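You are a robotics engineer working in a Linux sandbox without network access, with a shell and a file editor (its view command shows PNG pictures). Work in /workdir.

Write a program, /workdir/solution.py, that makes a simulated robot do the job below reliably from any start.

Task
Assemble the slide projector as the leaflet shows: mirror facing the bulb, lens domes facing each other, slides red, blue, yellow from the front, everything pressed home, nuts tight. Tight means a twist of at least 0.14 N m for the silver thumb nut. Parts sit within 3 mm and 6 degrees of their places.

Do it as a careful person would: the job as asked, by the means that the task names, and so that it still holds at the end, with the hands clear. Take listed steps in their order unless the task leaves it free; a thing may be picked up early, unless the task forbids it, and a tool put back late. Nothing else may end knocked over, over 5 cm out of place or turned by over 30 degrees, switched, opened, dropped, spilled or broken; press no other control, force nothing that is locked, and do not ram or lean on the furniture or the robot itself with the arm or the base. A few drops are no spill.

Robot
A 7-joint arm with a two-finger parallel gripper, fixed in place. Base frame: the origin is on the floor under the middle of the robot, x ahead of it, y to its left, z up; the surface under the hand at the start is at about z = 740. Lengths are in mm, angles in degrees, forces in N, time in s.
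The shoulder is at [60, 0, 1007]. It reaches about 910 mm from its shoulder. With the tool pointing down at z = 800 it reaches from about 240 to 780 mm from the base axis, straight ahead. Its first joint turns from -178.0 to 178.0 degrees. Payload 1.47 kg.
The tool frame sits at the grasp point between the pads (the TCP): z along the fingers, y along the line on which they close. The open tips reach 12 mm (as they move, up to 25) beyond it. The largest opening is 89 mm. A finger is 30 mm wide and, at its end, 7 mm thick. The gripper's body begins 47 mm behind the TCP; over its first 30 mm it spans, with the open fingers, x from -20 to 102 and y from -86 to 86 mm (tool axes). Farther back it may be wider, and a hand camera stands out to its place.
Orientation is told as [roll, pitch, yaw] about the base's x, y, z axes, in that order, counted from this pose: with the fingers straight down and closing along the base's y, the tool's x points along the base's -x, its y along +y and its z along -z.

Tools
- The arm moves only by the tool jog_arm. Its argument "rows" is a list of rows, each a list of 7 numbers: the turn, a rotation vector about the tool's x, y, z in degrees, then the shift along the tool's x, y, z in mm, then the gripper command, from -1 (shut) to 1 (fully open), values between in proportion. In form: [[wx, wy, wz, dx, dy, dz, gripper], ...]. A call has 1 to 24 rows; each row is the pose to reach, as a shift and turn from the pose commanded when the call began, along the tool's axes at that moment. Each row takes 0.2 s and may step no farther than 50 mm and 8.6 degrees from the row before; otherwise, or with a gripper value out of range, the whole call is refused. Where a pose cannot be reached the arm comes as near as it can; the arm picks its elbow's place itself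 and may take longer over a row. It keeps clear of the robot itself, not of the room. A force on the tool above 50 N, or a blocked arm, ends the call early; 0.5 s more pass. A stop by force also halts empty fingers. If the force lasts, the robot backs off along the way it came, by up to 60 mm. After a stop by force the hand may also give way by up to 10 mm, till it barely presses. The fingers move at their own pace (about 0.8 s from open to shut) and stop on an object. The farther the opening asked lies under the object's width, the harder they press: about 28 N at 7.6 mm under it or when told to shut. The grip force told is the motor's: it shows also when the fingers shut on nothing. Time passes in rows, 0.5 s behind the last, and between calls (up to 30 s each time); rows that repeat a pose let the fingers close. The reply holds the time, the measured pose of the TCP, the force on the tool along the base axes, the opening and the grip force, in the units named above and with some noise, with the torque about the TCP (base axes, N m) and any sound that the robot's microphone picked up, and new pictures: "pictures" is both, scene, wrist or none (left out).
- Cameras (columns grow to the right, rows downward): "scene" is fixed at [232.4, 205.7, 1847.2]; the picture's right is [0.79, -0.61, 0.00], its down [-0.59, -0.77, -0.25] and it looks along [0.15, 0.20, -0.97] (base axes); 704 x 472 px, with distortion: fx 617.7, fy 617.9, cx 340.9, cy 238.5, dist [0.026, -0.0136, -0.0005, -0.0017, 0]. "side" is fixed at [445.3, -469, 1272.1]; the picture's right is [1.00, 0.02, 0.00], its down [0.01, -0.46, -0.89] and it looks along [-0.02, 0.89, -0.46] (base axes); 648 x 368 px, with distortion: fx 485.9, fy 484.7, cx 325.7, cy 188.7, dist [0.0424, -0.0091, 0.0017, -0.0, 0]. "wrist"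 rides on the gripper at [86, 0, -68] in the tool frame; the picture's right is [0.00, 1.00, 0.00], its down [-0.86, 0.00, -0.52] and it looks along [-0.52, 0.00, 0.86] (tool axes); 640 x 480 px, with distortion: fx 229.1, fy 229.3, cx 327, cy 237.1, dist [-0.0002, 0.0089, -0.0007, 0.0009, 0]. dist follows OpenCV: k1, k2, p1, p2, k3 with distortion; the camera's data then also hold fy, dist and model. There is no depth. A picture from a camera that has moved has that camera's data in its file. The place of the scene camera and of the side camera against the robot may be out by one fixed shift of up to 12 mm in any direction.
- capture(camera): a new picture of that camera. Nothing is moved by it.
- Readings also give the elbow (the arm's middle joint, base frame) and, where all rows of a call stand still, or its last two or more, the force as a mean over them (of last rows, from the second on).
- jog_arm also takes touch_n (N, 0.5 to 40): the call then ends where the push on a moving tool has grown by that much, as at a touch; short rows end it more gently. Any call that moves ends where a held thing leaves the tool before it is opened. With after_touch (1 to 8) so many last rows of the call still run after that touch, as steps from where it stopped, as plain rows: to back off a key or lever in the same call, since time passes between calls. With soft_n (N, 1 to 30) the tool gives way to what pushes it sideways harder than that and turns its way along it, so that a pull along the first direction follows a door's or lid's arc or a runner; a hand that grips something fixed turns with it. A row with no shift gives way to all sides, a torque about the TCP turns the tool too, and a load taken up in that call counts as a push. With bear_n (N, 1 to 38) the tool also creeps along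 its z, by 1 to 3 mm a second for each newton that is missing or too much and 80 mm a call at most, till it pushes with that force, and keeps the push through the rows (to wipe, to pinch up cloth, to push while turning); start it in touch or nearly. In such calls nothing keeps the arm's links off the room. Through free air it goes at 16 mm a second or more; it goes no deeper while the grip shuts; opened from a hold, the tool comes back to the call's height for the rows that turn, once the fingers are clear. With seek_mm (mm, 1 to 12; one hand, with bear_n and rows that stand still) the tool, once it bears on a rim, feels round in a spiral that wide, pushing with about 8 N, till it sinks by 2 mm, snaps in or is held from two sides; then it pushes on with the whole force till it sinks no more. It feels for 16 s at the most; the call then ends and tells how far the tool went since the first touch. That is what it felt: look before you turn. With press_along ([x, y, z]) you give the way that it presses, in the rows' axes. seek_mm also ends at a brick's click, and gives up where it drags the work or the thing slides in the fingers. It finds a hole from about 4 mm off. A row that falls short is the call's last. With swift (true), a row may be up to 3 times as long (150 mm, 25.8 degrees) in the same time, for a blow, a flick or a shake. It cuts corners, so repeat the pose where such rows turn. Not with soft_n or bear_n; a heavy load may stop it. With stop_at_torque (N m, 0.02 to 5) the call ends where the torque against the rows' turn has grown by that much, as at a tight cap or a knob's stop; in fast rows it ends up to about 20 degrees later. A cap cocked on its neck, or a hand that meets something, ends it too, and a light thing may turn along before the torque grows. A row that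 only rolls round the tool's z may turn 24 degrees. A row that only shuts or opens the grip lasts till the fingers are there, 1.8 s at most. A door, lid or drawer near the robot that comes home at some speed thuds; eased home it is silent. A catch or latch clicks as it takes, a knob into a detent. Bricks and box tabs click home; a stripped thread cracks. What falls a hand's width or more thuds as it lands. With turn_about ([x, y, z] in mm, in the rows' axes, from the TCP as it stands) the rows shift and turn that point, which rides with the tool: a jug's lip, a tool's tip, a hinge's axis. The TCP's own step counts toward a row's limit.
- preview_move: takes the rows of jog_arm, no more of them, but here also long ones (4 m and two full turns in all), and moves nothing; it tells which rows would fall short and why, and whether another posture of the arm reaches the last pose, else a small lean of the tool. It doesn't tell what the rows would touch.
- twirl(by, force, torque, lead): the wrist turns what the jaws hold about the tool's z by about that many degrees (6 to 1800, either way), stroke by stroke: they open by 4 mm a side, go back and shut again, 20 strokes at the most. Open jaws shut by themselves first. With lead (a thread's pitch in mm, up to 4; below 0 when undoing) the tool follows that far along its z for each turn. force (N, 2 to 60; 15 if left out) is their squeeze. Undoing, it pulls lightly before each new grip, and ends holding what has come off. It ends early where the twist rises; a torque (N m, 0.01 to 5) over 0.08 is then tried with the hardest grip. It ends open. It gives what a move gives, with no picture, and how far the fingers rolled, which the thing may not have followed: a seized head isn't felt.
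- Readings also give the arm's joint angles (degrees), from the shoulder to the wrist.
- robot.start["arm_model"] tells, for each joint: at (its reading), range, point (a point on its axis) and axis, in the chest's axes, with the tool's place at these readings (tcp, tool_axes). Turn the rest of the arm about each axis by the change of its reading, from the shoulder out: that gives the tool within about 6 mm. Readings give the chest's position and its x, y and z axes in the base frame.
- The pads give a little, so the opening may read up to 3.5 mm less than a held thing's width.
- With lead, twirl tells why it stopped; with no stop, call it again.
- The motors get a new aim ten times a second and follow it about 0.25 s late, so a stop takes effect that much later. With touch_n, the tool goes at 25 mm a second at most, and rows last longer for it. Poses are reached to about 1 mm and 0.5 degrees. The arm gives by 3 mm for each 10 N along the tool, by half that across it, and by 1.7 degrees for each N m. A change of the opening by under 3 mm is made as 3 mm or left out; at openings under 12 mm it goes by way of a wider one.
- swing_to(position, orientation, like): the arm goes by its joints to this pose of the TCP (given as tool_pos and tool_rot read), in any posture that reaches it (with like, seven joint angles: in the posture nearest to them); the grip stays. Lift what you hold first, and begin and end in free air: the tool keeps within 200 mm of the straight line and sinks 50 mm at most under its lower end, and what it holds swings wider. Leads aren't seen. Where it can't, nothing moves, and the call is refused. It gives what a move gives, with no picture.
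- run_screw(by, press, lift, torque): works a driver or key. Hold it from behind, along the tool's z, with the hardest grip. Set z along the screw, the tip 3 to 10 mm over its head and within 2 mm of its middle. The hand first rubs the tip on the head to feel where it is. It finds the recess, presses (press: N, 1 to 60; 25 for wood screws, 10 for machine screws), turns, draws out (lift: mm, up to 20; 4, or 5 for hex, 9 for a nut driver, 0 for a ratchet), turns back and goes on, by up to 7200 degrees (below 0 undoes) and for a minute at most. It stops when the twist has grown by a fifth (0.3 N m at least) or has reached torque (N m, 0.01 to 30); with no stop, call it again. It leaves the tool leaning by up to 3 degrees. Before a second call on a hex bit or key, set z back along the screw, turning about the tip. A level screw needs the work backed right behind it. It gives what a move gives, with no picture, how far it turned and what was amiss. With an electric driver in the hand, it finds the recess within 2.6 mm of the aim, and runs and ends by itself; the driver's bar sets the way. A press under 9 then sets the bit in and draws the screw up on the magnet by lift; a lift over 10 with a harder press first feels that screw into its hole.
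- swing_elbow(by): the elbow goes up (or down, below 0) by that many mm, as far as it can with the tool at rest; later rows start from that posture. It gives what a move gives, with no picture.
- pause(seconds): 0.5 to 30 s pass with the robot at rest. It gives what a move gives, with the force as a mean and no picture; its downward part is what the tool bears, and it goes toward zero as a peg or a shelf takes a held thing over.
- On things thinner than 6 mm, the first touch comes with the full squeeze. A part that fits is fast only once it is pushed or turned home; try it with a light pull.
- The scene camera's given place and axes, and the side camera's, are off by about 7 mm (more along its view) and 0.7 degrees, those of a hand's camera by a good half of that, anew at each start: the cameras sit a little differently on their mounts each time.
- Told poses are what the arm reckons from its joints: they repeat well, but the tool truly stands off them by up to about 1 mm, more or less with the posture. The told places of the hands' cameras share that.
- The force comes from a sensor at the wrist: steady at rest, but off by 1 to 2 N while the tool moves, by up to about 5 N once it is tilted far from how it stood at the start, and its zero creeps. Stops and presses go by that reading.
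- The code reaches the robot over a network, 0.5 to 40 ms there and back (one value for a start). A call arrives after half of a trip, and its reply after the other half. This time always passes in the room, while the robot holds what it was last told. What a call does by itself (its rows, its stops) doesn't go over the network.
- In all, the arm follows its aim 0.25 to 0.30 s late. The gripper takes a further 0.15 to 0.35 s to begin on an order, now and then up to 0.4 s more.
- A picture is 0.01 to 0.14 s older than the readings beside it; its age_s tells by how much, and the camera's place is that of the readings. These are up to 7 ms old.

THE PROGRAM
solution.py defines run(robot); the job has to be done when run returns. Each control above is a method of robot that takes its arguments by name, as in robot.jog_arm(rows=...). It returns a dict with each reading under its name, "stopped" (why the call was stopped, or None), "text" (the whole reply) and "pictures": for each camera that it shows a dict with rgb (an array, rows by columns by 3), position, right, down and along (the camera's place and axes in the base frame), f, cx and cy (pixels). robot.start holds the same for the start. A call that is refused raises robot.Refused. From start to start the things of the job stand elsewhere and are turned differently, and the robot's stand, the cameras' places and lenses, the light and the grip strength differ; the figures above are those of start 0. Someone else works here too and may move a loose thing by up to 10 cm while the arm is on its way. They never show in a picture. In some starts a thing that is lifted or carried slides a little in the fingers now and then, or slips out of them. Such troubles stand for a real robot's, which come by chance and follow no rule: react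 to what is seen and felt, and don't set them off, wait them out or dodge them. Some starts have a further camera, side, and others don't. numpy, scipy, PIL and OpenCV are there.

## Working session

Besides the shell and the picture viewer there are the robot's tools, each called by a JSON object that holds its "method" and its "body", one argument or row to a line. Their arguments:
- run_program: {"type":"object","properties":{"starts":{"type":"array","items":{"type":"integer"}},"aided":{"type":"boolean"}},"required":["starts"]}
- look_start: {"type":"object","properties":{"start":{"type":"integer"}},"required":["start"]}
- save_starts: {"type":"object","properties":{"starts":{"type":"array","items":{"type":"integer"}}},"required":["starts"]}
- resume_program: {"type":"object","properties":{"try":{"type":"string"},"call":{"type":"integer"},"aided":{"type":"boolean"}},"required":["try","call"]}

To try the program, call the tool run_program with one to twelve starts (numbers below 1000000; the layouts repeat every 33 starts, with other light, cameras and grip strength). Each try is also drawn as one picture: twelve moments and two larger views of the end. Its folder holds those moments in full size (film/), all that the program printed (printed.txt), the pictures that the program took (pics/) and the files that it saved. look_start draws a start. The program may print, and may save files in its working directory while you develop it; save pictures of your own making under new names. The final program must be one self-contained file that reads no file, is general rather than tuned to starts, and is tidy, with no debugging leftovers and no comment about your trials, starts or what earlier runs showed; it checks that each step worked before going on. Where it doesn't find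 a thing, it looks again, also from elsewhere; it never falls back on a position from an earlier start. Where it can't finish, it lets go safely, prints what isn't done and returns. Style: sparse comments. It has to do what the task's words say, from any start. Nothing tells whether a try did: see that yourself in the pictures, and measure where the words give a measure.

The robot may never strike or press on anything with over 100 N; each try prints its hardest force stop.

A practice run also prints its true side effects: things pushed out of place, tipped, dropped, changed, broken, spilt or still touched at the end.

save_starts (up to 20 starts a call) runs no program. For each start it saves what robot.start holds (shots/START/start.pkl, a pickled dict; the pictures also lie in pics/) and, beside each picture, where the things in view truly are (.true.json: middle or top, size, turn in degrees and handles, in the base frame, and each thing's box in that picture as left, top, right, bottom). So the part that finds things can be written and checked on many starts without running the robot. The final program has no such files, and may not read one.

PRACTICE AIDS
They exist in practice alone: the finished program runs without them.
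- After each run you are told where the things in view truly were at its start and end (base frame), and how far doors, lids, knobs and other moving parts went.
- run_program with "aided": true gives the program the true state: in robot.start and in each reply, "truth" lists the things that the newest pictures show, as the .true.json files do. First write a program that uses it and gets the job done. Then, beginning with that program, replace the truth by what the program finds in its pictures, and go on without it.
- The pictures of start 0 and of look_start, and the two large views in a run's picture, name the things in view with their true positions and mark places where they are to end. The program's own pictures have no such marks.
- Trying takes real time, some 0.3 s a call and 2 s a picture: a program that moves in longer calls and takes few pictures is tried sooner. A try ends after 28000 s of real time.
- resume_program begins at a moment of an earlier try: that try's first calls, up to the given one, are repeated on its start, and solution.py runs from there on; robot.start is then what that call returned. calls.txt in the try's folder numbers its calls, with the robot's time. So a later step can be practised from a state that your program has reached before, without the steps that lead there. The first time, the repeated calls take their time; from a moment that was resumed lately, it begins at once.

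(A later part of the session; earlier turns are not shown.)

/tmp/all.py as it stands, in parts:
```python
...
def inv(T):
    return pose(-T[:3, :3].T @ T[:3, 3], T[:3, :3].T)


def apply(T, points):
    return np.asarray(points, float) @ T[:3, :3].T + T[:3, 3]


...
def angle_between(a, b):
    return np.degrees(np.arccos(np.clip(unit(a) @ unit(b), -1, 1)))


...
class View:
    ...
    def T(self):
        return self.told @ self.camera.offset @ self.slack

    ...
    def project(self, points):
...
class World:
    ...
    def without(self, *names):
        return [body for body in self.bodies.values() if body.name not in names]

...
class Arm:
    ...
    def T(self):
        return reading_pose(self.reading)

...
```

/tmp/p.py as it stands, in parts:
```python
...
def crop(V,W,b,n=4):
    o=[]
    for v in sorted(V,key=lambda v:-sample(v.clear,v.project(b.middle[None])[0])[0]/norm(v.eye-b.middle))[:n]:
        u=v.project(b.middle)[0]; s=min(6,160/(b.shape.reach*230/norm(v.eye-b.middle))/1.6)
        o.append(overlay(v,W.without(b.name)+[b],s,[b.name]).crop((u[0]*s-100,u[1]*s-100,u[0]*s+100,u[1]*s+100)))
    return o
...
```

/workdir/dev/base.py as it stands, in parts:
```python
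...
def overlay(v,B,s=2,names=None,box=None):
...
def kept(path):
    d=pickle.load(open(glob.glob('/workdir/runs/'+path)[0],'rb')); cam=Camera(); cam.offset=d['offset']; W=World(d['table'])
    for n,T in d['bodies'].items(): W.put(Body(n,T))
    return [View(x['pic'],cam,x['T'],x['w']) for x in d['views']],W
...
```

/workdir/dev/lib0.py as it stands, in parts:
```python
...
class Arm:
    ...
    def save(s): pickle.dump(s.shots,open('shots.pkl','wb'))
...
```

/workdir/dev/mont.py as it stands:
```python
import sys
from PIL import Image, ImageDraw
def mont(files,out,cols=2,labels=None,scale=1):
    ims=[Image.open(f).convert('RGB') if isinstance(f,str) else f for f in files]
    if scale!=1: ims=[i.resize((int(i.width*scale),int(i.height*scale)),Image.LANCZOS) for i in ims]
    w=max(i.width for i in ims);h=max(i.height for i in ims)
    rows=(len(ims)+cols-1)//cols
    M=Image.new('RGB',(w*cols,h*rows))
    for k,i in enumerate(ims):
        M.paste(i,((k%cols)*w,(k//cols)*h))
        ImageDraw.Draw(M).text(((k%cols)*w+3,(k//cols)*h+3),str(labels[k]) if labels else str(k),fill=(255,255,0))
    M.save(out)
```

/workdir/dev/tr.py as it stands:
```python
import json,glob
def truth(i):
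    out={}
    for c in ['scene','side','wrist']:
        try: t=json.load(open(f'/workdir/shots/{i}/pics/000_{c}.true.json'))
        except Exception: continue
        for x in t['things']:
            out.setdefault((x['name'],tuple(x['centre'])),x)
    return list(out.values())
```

```bash
cd /workdir && sed -n '/== red/,/\[433\]/p' runs/029_start87/log.txt | grep -E "in hand|depth|grip|spot" | sed -E 's/ +/ /g' | cut -c1-70 | uniq | head -24; echo; sed -n '/== blue/,/== yellow/p' runs/029_start101/log.txt | grep -E "in hand|depth|grip" | sed -E 's/ +/ /g' | cut -c1-70 | uniq | head -10
cat > dev/slide.py <<'E'
exec(open('/workdir/dev/base.py').read())
ims=[]
for a in sys.argv[1:]:
    run,name,k=a.split(':')
    f=sorted(glob.glob(f'/workdir/runs/{run}/k???_{name}_slide_aim.pkl'))[int(k)]; V,W=kept(f[len('/workdir/runs/'):]); v=V[0]; b=W[name+' slide']
    print(a,apply(inv(v.tool),b.middle).round(1),angle_between(b.T[:3,2],-v.tool[:3,2]).round(1))
    c=v.project(b.middle)[0]*4
    for im in (Image.fromarray(v.rgb).resize((2560,1920),Image.BICUBIC).point(lambda x:255*(x/255)**0.65),overlay(v,W.without('leaflet'),4,names=[b.name])): ims.append(im.crop((int(c[0]-70),620,int(c[0]+70),1320)))
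out=Image.new('RGB',(140*len(ims),700))
for i,im in enumerate(ims): out.paste(im,(140*i,0))
out.save('/tmp/o.png')
E
python3 dev/slide.py 029_start87:red:0 029_start87:red:5 029_start87:red:20 029_start101:blue:0 029_start101:red:0 029_start70:red:0
```

```text
[317] spot red slide [-0.14 0.13 0.01 0.56 0.54 -0.37] [0.87 0.57]
[322] grip 3 2.9 25.0 [ 0.3 -0.6 0.3] [ 0.01 -0. 0.58 0.01 -0.15 -0.15
[325] in hand [-0.92 0.15 -0.07 -0.17 -1.9 0.33] 0.62
[329] depth [ 0.3 -0.06 25.71] [-0.2 -0.5 1.3]
[330] depth [ 0.3 0.04 25.51] [-0.3 -0.4 4. ]
[333] in hand [-0.39 0.01 -0.06 0.21 -0.62 0.12] 0.66
[337] depth [ 1.04 0.82 25.5 ] [-0.9 -0.1 0.7]
[338] depth [ 1.14 0.52 25.3 ] [-1.7 -0.4 5.7]
[346] in hand [-0.21 -0.03 -0.06 0.21 -0.53 0.02] 0.67
[350] depth [ 0.19 -0.12 24.61] [-0.6 -0.3 0.5]
[351] depth [ 0.39 0.38 24.41] [-0.7 -1.5 5.2]
[354] in hand [-0.22 -0.02 -0.05 0.12 -0.75 0.07] 0.68
[358] depth [ 0.31 0.16 24.53] [-0.6 0.2 0.5]
[359] depth [ 0.51 0.46 24.53] [-1.4 -1.3 4.1]
[362] in hand [ 0.06 -0.08 -0.05 0.21 -0.15 -0.06] 0.68
[366] depth [-0.44 0.05 24.66] [-1.1 -0.2 1. ]
[367] depth [-0.04 0.25 24.66] [-2.1 -1.4 4.6]
[370] in hand [-0.08 0.04 -0.01 -0.15 -0.57 0.06] 0.68
[374] depth [-0.13 0.03 24.16] [-0.3 -0.3 0.5]
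[375] depth [ 0.27 0.23 24.06] [-1.5 -1.9 4.8]
[378] in hand [-0.02 0.01 -0.02 -0.05 -0.34 0.03] 0.68
[382] depth [-0.08 -0.19 24.17] [-1. -0.6 0.7]
[383] depth [ 0.32 0.01 24.07] [-2.1 -1.8 4.5]
[388] in hand [ 0.28 -0.03 0. 0.03 0.55 -0.01] 0.65

[390] grip 3 2.7 24.9 [ 0.5 0.4 -0.1] [ 0.47 0.1 -0.24 0.27 0.16 0.37]
[393] in hand [0.49 0.03 0.12 0.08 1.4 0.05] 0.76
[397] depth [ 0.1 0.28 31.43] [ 0.1 -0.4 0. ]
[398] depth [ 0.5 0.68 31.43] [ 0.4 -0.3 4.2]
[401] in hand [ 0.09 0.06 0.03 -0.1 0.17 0.1 ] 0.75
[404] depth [-0.07 0.08 31.08] [ 0.4 -0.1 -0.3]
[405] depth [ 0.93 0.08 30.98] [-0.3 -0.9 4.9]
[413] in hand [-0. 0.04 0.01 0.01 -0.08 0.07] 0.75
[417] depth [ 0.48 -0.17 30.94] [ 0.2 -0.6 0.2]
[418] depth [ 0.38 0.03 30.94] [ 0.4 -0.2 4.3]
029_start87:red:0 [-1.9  0.2 30.4] 1.9
029_start87:red:5 [-4.1 -0.2 30. ] 4.5
029_start87:red:20 [-0.4 -0.3 30.2] 1.6
029_start101:blue:0 [ 1.2 -0.  30.6] 1.4Traceback (most recent call last):
  File "/workdir/dev/slide.py", line 5, in <module>
    f=sorted(glob.glob(f'/workdir/runs/{run}/k???_{name}_slide_aim.pkl'))[int(k)]; V,W=kept(f[len('/workdir/runs/'):]); v=V[0]; b=W[name+' slide']
      ~~~~~~~~~~~~~~~~~~~~~~~~~~~~~~~~~~~~~~~~~~~~~~~~~~~~~~~~~~~~~~~~~~~^^^^^^^^
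IndexError: list index out of range
```

View /tmp/o.png

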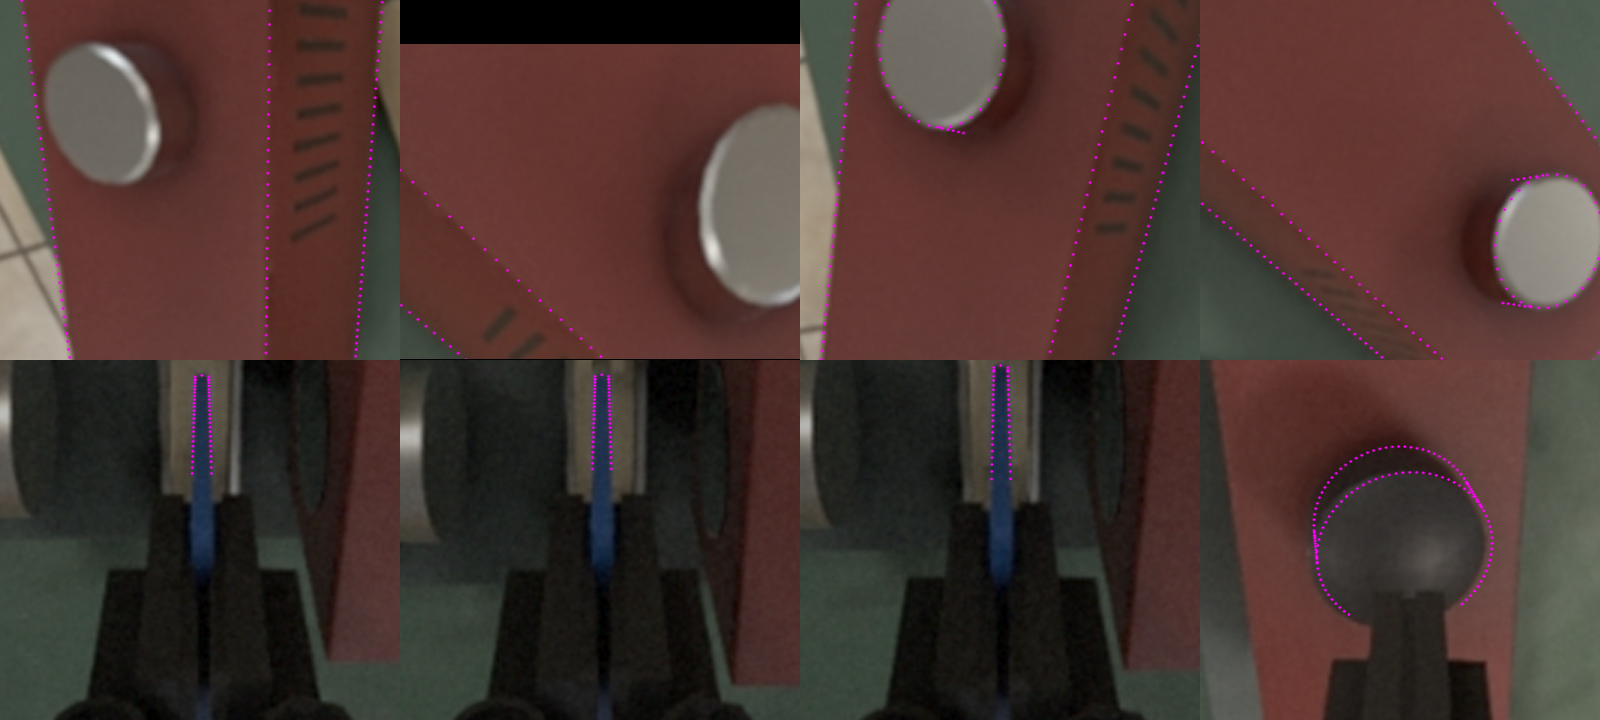

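```bash
cd /workdir && wc -l src/*.py && ls dev && cat src/h_job.py
```

```text
   258 src/a_geom.py
   148 src/b_models.py
   210 src/c_view.py
   431 src/d_sight.py
   176 src/e_arm.py
    50 src/f_steps.py
   339 src/g_plan.py
   569 src/h_job.py
  2181 total
ba.py
base.py
build.py
chk.py
dbg.py
dim.pkl
dimfit.py
drop.py
ed.py
facing.py
fallen.py
final.py
geo.py
hard.py
he0.npy
inh.py
inh2.py
ins.py
kin.py
lg.sh
lib0.py
m0.py
map.py
models_p.py
mont.py
off.py
off.sh
off2.py
off3.py
p1.py
plantest.py
pr.py
shovetest.py
show.py
slide.py
t_survey.py
tr.py
v.py
view.py
vz.py
x1.py


# ---------------------------------------------------------------- the job

class Trouble(Exception):
    """Something went wrong that another try may put right."""


class Jam(Exception):
    """Something went wrong that further tries will not put right."""


LOOSE_PARTS = ('house', 'barrel', 'carrier', 'cowl', 'bulb', 'knob') + NUTS
IN_HAND, SEATED, FIXED = (1.5, 0.25, 1.0, 0.5, 3, 0.5), (2, 2, 1, 2, 2, 2), (2, 2, 0.2, 0.1, 0.1, 0.04)
HOST_PLAY = {'house': (2, 2, 0.3, 0.2, 0.2, 0.3), 'carrier': (2, 2, 0.3, 0.2, 0.5, 0.3)}
# How far the bright side or the dome lies out of a plate's middle, and the views that show it.
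TELLTALES = {'mirror': (3.8, (-70, 70)), 'lens': (7, (0,))}


class Job:
    def __init__(self, robot):
        self.arm, self.world, self.camera = Arm(robot), World(None), Camera()
        self.kin, self.faults = self.arm.kin, (Trouble, robot.Refused)
        self.held = self.grip = None
        self.bearing = self.kin.bearing(self.arm.T[:3, 3])
        self.lost, self.done, self.doubts = set(), [], []

    def space(self, *without):
        return Space(self.world, self.kin, *without)

    def check(self, stopped):
        if stopped:
            raise Trouble(stopped)

    def check_hold(self):
        if 'left the tool' in (self.arm.reading['stopped'] or '') or not self.arm.holds_something:
            raise Trouble('it slipped out of the fingers')

    def travel(self, goal):
        arm = self.arm
        load = self.held and (shape_of(self.held), self.grip)
        path = route(self.space(self.held), arm.T, arm.joints, goal, max(arm.width, arm.opening), load)
        if path is None:
            raise Trouble('no clear way for the hand')
        self.check(arm.follow(path))
        log('travel', len(path), untwist(inv(goal) @ arm.T), arm.joints.round())
        if norm(untwist(inv(goal) @ arm.T)) > 8:
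            raise Trouble('the arm fell short')
        self.check(arm.lift_elbow())

    def rise(self, height=HOVER):
        return self.arm.move(shifted(self.arm.T, height * Z), step=15)

    # Looking

    def look(self):
        arm = self.arm
        arm.follow([arm.T], pictures='wrist')
        return View(arm.reading['pictures']['wrist'], self.camera, arm.T, arm.width)

    def look_at(self, point, distance, rolls):
        views, space = [], self.space(self.held)
        for roll in rolls:
            T = viewpoint(space, point, distance, roll)
            if T is not None and (not self.held or space.gap(shape_of(self.held), T @ self.grip, 25) >= 25):
                self.travel(T)
                views.append(self.look())
        return views

    def wide_views(self, turns=(-32, 0, 32)):
        views = []
        for turn in turns:
            outward = rot(Z, self.bearing + turn)
            self.travel(pose(self.kin.shoulder + outward @ (510, 0, 0), outward @ rot(Y, -35) @ HALF_TURN @ DOWN))
            views.append(self.look())
        return views

    def near_views(self, roll=80):
        places = sorted((body.middle for body in self.world.slabs), key=self.kin.bearing)
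        return [view for side, row in ((-roll, places[::-1]), (roll, places)) for x, y, _ in row
                for view in self.look_at(np.array([x, y, TABLE_Z + 20]), 170, [side])]

    def survey(self):
        """Finds the table and everything on it, and calibrates the hand camera on the way."""
        arm = self.arm
        points = table_points(View(arm.robot.start['pictures']['scene'], Camera()))
        self.bearing = self.kin.bearing(np.median(points[norm(points[:, :2], axis=1) < 900], 0))
        arm.move(pose(np.r_[arm.T[:2, 3], 1000], arm.T[:3, :3]))
        for turns, roll in (((-32, 0, 32), 80), ((-45, -15, 15, 45), 50), ((-38, 6, 38), 110)):
            views = self.wide_views(turns)
            table = cv2.convexHull(np.float32(np.concatenate([table_points(view) for view in views])[:, :2]))[:, 0]
            world = self.world = World(table)
            world.find_leaflet(world.evidence(views))
            world.find_boards(views)
            world.put(world.find_bed(world.evidence(views)))
            world.put(world.search('house', world.evidence(views)))
            near = self.near_views(roll)
            views += near
            fit(world.without('leaflet'), views, world.without(), (8, 6, 4, 3), calibrate=True)
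            world.align_leaflet(views)
            world.find_racked(world.evidence(near))
            fit(world.without('leaflet'), views, world.without(), calibrate=True)
            log('fixtures', {b.name: round(agreement(b, views, world.without()), 2) for b in world.without()})
            if all(agreement(body, views, world.without()) > 0.3 for body in world.slabs):
                break
            self.camera.offset = np.eye(4)
        else:
            raise Jam('the bed and the boards were not found')
        for name in LOOSE_PARTS:
            seen = [Body(name, body.T, body.play) for body in world.without() if body.name == name]
            world.put(world.search(name, world.evidence(views, name), seen))
            log('found', name, np.array(world[name].scores), world[name].middle, angle_between(world[name].T[:3, 2], Z).round(1))
        fit(world.without('leaflet'), views, world.without(), (2, 1.5), calibrate=True)
        log('camera', untwist(self.camera.offset))
        keep('survey', views, world)

    def spot(self, name, views):
        """Measures a part where it is expected, and tells whether it is there."""
        world, evidence = self.world, self.world.evidence(views, name)
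        for variants in (rivals, jitters) if views else ():
            body = world.judge(variants(Body(name, world[name].T, STILL)), evidence, (8, 5, 3, 2, 1.5, 1.5))
            log('spot', name, body.change, np.array(body.scores))
            keep(name, views, world)
            if max(body.score, body.match) > 0.45:
                world.put(body)
                return True
        return False

    def find(self, name):
        """Looks for a part around its last place, then all over the table."""
        world, last = self.world, self.world[name].T
        place = np.r_[world[name].middle[:2], TABLE_Z + 20]
        seats = free_racks(world, name) + [s for s in STEPS if s.name == name and s.host in ['bed'] + self.done]
        self.arm.opening = FULL_OPENING
        for roll, region in ((60, dict(around=place, radius=150)), (80, {}), (120, {})):
            views = self.look_at(place, 190, (-roll, roll)) if region else self.near_views(roll) + self.wide_views()
            for slab in world.slabs:
                if not region or norm(slab.middle - place) < slab.shape.reach + 30:
                    self.remeasure(slab.name, views)
            guesses = [Body(name, last, STILL)] + [Body(name, step.place(world), RACKED) for step in seats]
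            body = views and world.search(name, world.evidence(views, name), guesses, True, **region)
            if not body:
                continue
            log('find', name, np.array(body.scores), body.middle, body.T[2, :3])
            world.put(body)
            keep('find ' + name, views, world)
            close = self.look_at(body.middle, 80 + body.shape.reach, (-70, 70))
            evidence = world.evidence(close + views[:2], name)
            guesses = [Body(name, body.T, body.play)] + world.tumbles(name, evidence, body.middle)
            body = world.search(name, evidence, guesses, True, around=body.middle, radius=body.shape.reach / 2 + 10)
            log('find close', name, np.array(body.scores), body.middle, body.T[2, :3])
            world.put(nearest_twin(body, last) if name in PLATES else body)
            in_seat = body.match > 0.3 and any(step.is_met(world, world[name].T) for step in seats)
            if self.spot(name, close) or in_seat:
                self.lost.discard(name)
                world.misses = []
                return
            world.misses.append(body.middle)
        raise Trouble('it was not found')

    def remeasure(self, name, views, *guesses):
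        """Follows a host, with all that sits on it, to where the views show it. Tells whether they do."""
        world = self.world
        near = jitters(Body(name, world[name].T, FLAT if name in FIXTURES else SEATED), 5)
        body = views and best_fit(near + list(guesses), views, world.without(self.held, *self.lost), 0.03)
        log('remeasure', name, body and body.middle - world[name].middle, body and round(body.match, 2))
        if body and body.match > 0.22:
            world.carry(body)
            return True
        return False

    def find_host(self, name):
        """Looks afresh, from two sides, for the thing that a part is to go onto."""
        world, place = self.world, self.world[name].middle
        slab = world.hosts.get(name, name)
        views = self.look_at(place, 200, (-70, 70))
        if not self.remeasure(slab, views) and views and slab == 'bed':
            bare = World(world.table, world.without('bed', self.held, *world.hosts))
            self.remeasure(slab, views, bare.find_bed(bare.evidence(views), around=place, radius=160))
        if name != slab:
            self.remeasure(name, views)

    def check_facing(self, name):
        """Looks which way a standing lens's dome, or the mirror's bright side, faces."""
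        world, body = self.world, Body(name, self.world[name].T, RACKED)
        offset, sides = TELLTALES[kind_of(name)]
        edge_on = wrap(2 * (heading(body.T[:3, 1]) - self.kin.bearing(body.middle))) / 2
        views = self.look_at(apply(body.T, 30 * Z), 90, [edge_on + side for side in sides])
        if len(views) < len(sides):
            return
        fit([body], views, world.without())

        def score(T):
            view = max(views, key=lambda view: apply(inv(T), view.eye)[0])
            sign = view.lab[..., 0] / 8 if name == 'mirror' else world.evidence([view], name)[0][MATERIAL['glass']]
            return sample(sign, view.project(apply(T, [(offset, y, 30) for y in range(-6, 7, 2)]))[0]).mean()

        about = body.T @ pose(R=HALF_TURN)
        log('facing', name, score(body.T), score(about), [apply(inv(body.T), view.eye).round() for view in views])
        keep(name + ' facing', views, world)
        if score(about) > score(body.T) + 0.5:
            world.put(Body(name, about))

    # Picking up

    def take(self, name, plan):
        """Grips a part. Gives up, with the hand clear, if the part isn't where the plan has it."""
        arm, world, width = self.arm, self.world, plan.hold.width
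        planned = world[name]
        on_part = inv(planned.T) @ plan.source @ plan.hold.T
        log('take', name, round(plan.cost, 1), plan.hold.width, plan.opening, [round(angle_between((T @ plan.hold.T)[:3, 2], -Z)) for T in (plan.source, plan.target)])
        arm.opening = plan.opening
        self.travel(shifted(planned.T @ on_part, HOVER * Z))
        if not self.spot(name, [self.look()]):
            self.lost.add(name)
            return False
        if np.abs(untwist(inv(planned.T) @ world[name].T)).max() > 4:
            return False
        grasp = world[name].T @ on_part
        if plan.hold.floor < TIP_HEIGHT:
            grasp[2, 3] += plan.hold.floor - self.space(name).height(grasp, width)
        arm.descend(grasp, (35, 22, 12, 9, 6, 4, 2, 0), 6)
        log('down', untwist(inv(grasp) @ arm.T), arm.force)
        blocked = arm.T[2, 3] - grasp[2, 3] > 2.5
        if not blocked:
            arm.grip(width - 10 if width > 20 else 0)
            log('grip', plan.hold.width, arm.width, arm.reading['finger_force'], arm.force, untwist(inv(grasp) @ arm.T))
            if -3.5 < arm.width - width < 2 and arm.holds_something:
                self.held, self.grip = name, inv(plan.hold.T)
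                return True
            arm.grip(plan.opening)
        self.rise()
        world.snags.append(grasp)
        if blocked:
            self.lost.update([name] + self.neighbours(name))
        return False

    def neighbours(self, name):
        """The loose parts near a part, nearest first."""
        world = self.world
        gaps = {other: norm(world[other].middle - world[name].middle) - world[other].shape.reach
                for other in LOOSE_PARTS if other != name and other not in self.done}
        return [other for other in sorted(gaps, key=gaps.get) if gaps[other] < 110]

    def picking(self, name, fine=False, *without):
        return Picking(self.space(name, *without), name, self.world[name].T, fine)

    def choose(self, name, goal, easy):
        """The next move: the part to take, the plan for it if any, and whether that leads straight to the goal."""
        picking = lru_cache(None)(self.picking)

        def clearing(helps):
            for other in self.neighbours(name):
                aside = helps(other) and picking(other).detour()
                if aside:
                    return other, aside, False

        for fine in (False, True):
            plan = picking(name, fine).move(goal)
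            if plan and plan.cost < easy:
                return name, plan, True
            move = not plan and clearing(lambda other: picking(name, fine, other).move(goal))
            if move:
                return move
            first_leg = picking(name, fine).detour(goal, plan.cost if plan else np.inf)
            if first_leg or plan:
                return name, first_leg or plan, not first_leg
            move = clearing(lambda other: picking(name, fine, other).detour(goal))
            if move:
                return move
        return name, picking(name, True).escape(), False

    def dislodge(self, name):
        """Pushes a part that the fingers can't get round to a more open place."""
        arm, stroke = self.arm, shove(self.space(name), self.world[name])
        self.lost.add(name)
        if not stroke:
            raise Trouble('it cannot be reached')
        arm.opening = 0
        self.travel(shifted(stroke[0], HOVER * Z))
        if not arm.descend(stroke[0], (35, 22, 12, 9, 6, 4, 2, 0), 4):
            arm.move(stroke[1], step=3, touch_n=2.5)
        log('shove', (stroke[1] - stroke[0])[:3, 3], (stroke[1] - arm.T)[:3, 3], arm.force)
        self.world.snags.append(stroke[0])
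        arm.move(between(arm.T, stroke[0], 0.1))
        self.rise()

    def fetch(self, name, goal):
        """Takes a part with a grip that suits the goal, regripping or clearing the way if need be."""
        easy = 12
        for _ in range(7):
            self.find_lost()
            if kind_of(name) in TELLTALES and self.world[name].T[2, 2] > 0.95:
                self.check_facing(name)
            part, plan, straight = self.choose(name, goal, easy)
            if not plan:
                self.dislodge(part)
            elif self.take(part, plan):
                self.check(self.rise())
                if straight:
                    return plan
                self.put_aside(plan.target, plan.rack)
                easy = np.inf if part == name else easy
        raise Trouble('it could not be picked up')

    def find_lost(self):
        while self.lost:
            self.find(min(self.lost))

    # Putting down

    def put_aside(self, target, rack):
        """Puts the held part into a rack, or down on a free place."""
        log('aside', self.held, target[:3, 3], rack and 'rack')
        if rack:
            seat = inv(self.world[rack.host].T) @ target
            self.insert(rack, seat)
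            target = self.world[rack.host].T @ seat
        else:
            self.travel(shifted(target, 25 * Z) @ inv(self.grip))
            self.measure_grip(self.look())
            self.arm.descend(target @ inv(self.grip), (18, 13, 9, *np.arange(7, -6, -1.5)), 3.5)
            self.check_hold()
            if not plausibility(Body(self.held, target)):
                self.lost.add(self.held)
        self.release(target)

    def release(self, T):
        """Opens the fingers on a part that now rests at T, and lifts the hand off."""
        arm = self.arm
        self.world.put(Body(self.held, T))
        self.held = None
        arm.grip(min(arm.width + 2 * PLACE_GAPS[0], FULL_OPENING))
        self.rise()

    def measure_grip(self, view):
        """Finds how the part sits between the fingers, allowing for its having slid or swung."""
        self.check_hold()
        world, name = self.world, self.held
        T, pads = view.tool @ self.grip, apply(view.tool, (0, 0, tip_length(view.width) - 8))
        poses = [shifted(T, -drop * Z) for drop in (0, 4, 8)]
        poses += [turned(T, rot(view.tool[:3, 1], angle), pads) for angle in (-18, -9, 9, 18)]
        world.put(best_fit([Body(name, P, IN_HAND, view.tool) for P in poses], [view], world.without(name)))
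        log('in hand', untwist(inv(view.tool) @ world[name].T @ inv(self.grip)), round(world[name].match, 2))
        self.grip = inv(view.tool) @ world[name].T

    def aim(self, step, seat):
        """Hovers over the seat and measures part and host in one picture. Returns the tool's goal."""
        world = self.world
        for again in (False, True):
            self.travel(shifted(world[step.host].T @ seat, (step.run + 12) * Z) @ inv(self.grip))
            view = self.look()
            self.measure_grip(view)
            T = world[step.host].T
            host = Body(step.host, T, HOST_PLAY.get(step.host, FIXED), T @ pose(seat[:3, 3]))
            count = len(Outline(host, view, world.without()).points)
            if count < 60:
                break
            host = best_fit(jitters(host, 3), [view], world.without(), 0.06)
            log('aim', host.middle - world[step.host].middle, round(host.match, 2), count)
            keep(step.name + ' aim', [view], world)
            if host.match > 0.14:
                world.carry(host)
                break
            if not again:
                self.find_host(step.host)
        return world[step.host].T @ seat @ inv(self.grip)

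    def insert(self, step, seat):
        """Lets the held part down into its seat by feel, and pushes it home."""
        arm, fragile = self.arm, step.name in SLIDES
        heights = [step.run + 8, step.run + 5]
        while heights[-1] > -4:
            last = heights[-1]
            heights.append(last - (4 if 7 < last < step.run - 4 else 2.5 if last > step.run + 3 else 1.5))

        def seated():
            self.check_hold()
            off = arm.T[:3, 3] - goal[:3, 3]
            log('depth', off, arm.force)
            # A small part, or a slide seen edge on, may have slid down in the fingers unnoticed.
            slack = 10 if fragile else 7 if touched - arm.T[2, 3] > step.run - 1.5 else 3
            return off[2] < slack and norm(off[:2]) < 6

        for k, (x, y) in enumerate(((0, 0), (0, 0), (0, 0), (0.6, 0.6), (-0.6, -0.6), (0.6, -0.6), (-0.6, 0.6))):
            if k == 2:
                self.find_host(step.host)
            goal = shifted(self.aim(step, seat), (x, y, 0))
            arm.descend(goal, heights, 4)
            touched = arm.T[2, 3]
            for _ in range(5):
                if not seated() and arm.force[2] < 3:
                    arm.bear(5 if fragile else 8)
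            if not seated() and not fragile:
                arm.bear(max(step.push, 8), seek_mm=3)
            if seated():
                arm.bear(step.push)
                log('pressed', arm.T[:3, 3] - goal[:3, 3], arm.force)
                arm.bear(1)
                return self.check_hold()
            self.check(self.rise(goal[2, 3] + step.run + 12 - arm.T[2, 3]))
        raise Trouble('it does not go into its place')

    def press(self, point):
        """Pushes down on a point with the shut finger tips, harder and harder until a snap is heard."""
        arm = self.arm
        top = fingertip_pose(self.kin, point, arm.T[:3, :3])
        if top is None:
            raise Trouble('it cannot be reached for pressing')
        arm.opening = 0
        self.travel(shifted(top, 25 * Z))
        if arm.descend(top, (15, 10, 7, *np.arange(5, -5, -1.5)), 4):
            for force in SNAP_FORCES:
                if not arm.snapped:
                    # The loaded arm strays sideways; steering it back keeps the push straight.
                    arm.bear(force, ((top - arm.T)[:3, 3] + 0.25 * arm.force) * (1, 1, 0))
                    log('press', force, arm.T[:3, 3] - top[:3, 3], arm.force, round(angle_between(top[:3, 2], -Z)))
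            if not arm.snapped:
                arm.move(shifted(arm.T, -3.5 * Z), step=0.5)
                log('press more', arm.T[:3, 3] - top[:3, 3], arm.force)
            for force in (25, 14, 4):
                if force < arm.force[2]:
                    arm.bear(force, ((top - arm.T)[:3, 3] + 0.25 * arm.force) * (1, 1, 0))
                    log('press off', arm.T[:3, 3] - top[:3, 3], arm.force)
        self.rise(30)

    def press_home(self, step):
        """Presses a snap fit in its middle and, if that is not enough, to either side of it."""
        for aside in (-2, -6, 3):
            if not self.arm.snapped:
                top = apply(step.place(self.world), shape_of(step.name).size * Z)
                self.press(top + aside * rot(Z, self.kin.bearing(top)) @ X)

    def tighten(self, step, height):
        """Runs the nut in the hand down its stud until the twist holds; it backs off if that comes too early."""
        arm, goal = self.arm, step.place(self.world)
        self.world.put(Body(step.name, goal))
        self.held, final = None, arm.T[:3, 3] - height * Z
        for _ in range(8):
            stopped = arm.call('twirl', by=1800, torque=NUT_TORQUE, lead=THREAD_PITCH) or ''
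            height -= arm.reading['fingers rolled'] / 360 * THREAD_PITCH
            log('twirl', arm.T[:3, 3] - final, height)
            arm.opening = max(arm.width, shape_of(step.name).size[0] + 8)
            if 'nothing' in stopped:
                break
            if 'torque' in stopped:
                if height < 2:
                    self.rise()
                    return
                arm.call('twirl', by=-360, lead=-THREAD_PITCH)
                height += THREAD_PITCH
            elif abs(arm.T[2, 3] - final[2] - max(height, 0)) > 1.5:
                arm.move(pose(final + max(height, 0) * Z, arm.T[:3, :3]))
        self.lost.add(step.name)
        raise Trouble('it does not get tight')

    def verify(self, step):
        """Looks whether a part sits in its place, if need be also from two sides."""
        world, name = self.world, step.name
        for sides in (False, True):
            if sides:
                self.find_host(step.host)
                world.put(Body(name, step.place(world)))
            views = self.look_at(world[name].middle, 130, (-50, 50)) if sides else [self.look()]
            guesses = [Body(name, shifted(world[name].T, up * Z), SEATED) for up in (0, 4, 8)]
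            body = views and best_fit(guesses, views, world.without())
            log('verify', body and body.middle - world[name].middle, body and body.change[3:], body and round(body.match, 2))
            keep(name + ' set', views, world)
            if body and body.match > 0.3 and step.is_met(world, body.T):
                return
        self.lost.add(name)
        raise Trouble('it does not sit in its place')

    def install(self, step):
        world, name, nut = self.world, step.name, step.name in NUTS
        self.find_lost()
        height = THREAD_RUN * nut
        if not step.is_met(world, world[name].T, height):
            plan = self.fetch(name, Goal(likenesses(name, shifted(step.place(world), height * Z)), step.run + 12, nut))
            self.arm.snapped = False
            self.insert(step, inv(world[step.host].T) @ plan.target)
            if not nut:
                self.release(step.place(world))
        elif nut:
            height = world[name].T[2, 3] - step.place(world)[2, 3]
            plan = self.picking(name).move(Goal(likenesses(name, world[name].T), 0, True))
            if not (plan and self.take(name, plan)):
                raise Trouble('it could not be gripped')
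        if nut:
            self.tighten(step, height)
        if name in SNAP_FITS:
            self.press_home(step)
        self.verify(step)
        if name in SNAP_FITS and not self.arm.snapped:
            self.doubts.append(f'{name} (in place, but no snap was heard)')
        world.hosts[name] = step.host
        self.done.append(name)

    def recover(self):
        """Gets the hand empty and clear after trouble."""
        arm, name = self.arm, self.held
        if name:
            self.lost.add(name)
            self.world.put(Body(name, arm.T @ self.grip))
            arm.grip(arm.opening)
        self.rise()
        if name and arm.holds_something:
            space, hold = self.space(name), Hold(inv(self.grip), arm.width, 0, -1)
            for poses, rack in shelters(space, name, arm.T[:3, 3]):
                target = space.best(hold, poses, 25, PLACE_GAPS)[1]
                if target is not None:
                    return self.put_aside(target, rack)
            self.let_go()
        self.held = None

    def let_go(self):
        """Lowers what the hand still holds until it rests on something, and opens the fingers."""
        arm = self.arm
        if self.held and arm.holds_something:
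            arm.move(shifted(arm.T, (TABLE_Z - arm.T[2, 3]) * Z), step=3, touch_n=3)
            self.release(arm.T @ self.grip)
        self.held = None

    def attempt(self, step=None):
        """Tries a step, or else the survey, several times, recovering in between."""
        for again in range(5):
            try:
                if again:
                    self.recover()
                if again and step:
                    self.find_host(step.host)
                return self.install(step) if step else self.survey()
            except self.faults as trouble:
                log('TROUBLE', trouble)
                problem = f'{step.name if step else "survey"}: {trouble}'
        raise Jam(problem)

    def work(self):
        self.attempt()
        for step in STEPS:
            log('==', step.name)
            mark(self, step)
            self.arm.snapped, self.world.snags = False, []
            self.attempt(step)

    def withdraw(self):
        """Leaves the hand empty and high above the work."""
        try:
            if self.held:
                self.recover()
        except self.faults:
            self.let_go()
        self.arm.opening = FULL_OPENING
        try:
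            self.wide_views([0])
        except self.faults:
            self.rise()


def run(robot):
    job = Job(robot)
    try:
        job.work()
    except Exception as problem:
        log('STOP', __import__('traceback').format_exc())
        print('Stopped:', problem)
    job.withdraw()
    missing = job.doubts + [step.name for step in STEPS if step.name not in job.done]
    print('Not done: ' + ', '.join(missing) if missing else 'The projector is assembled.')
```

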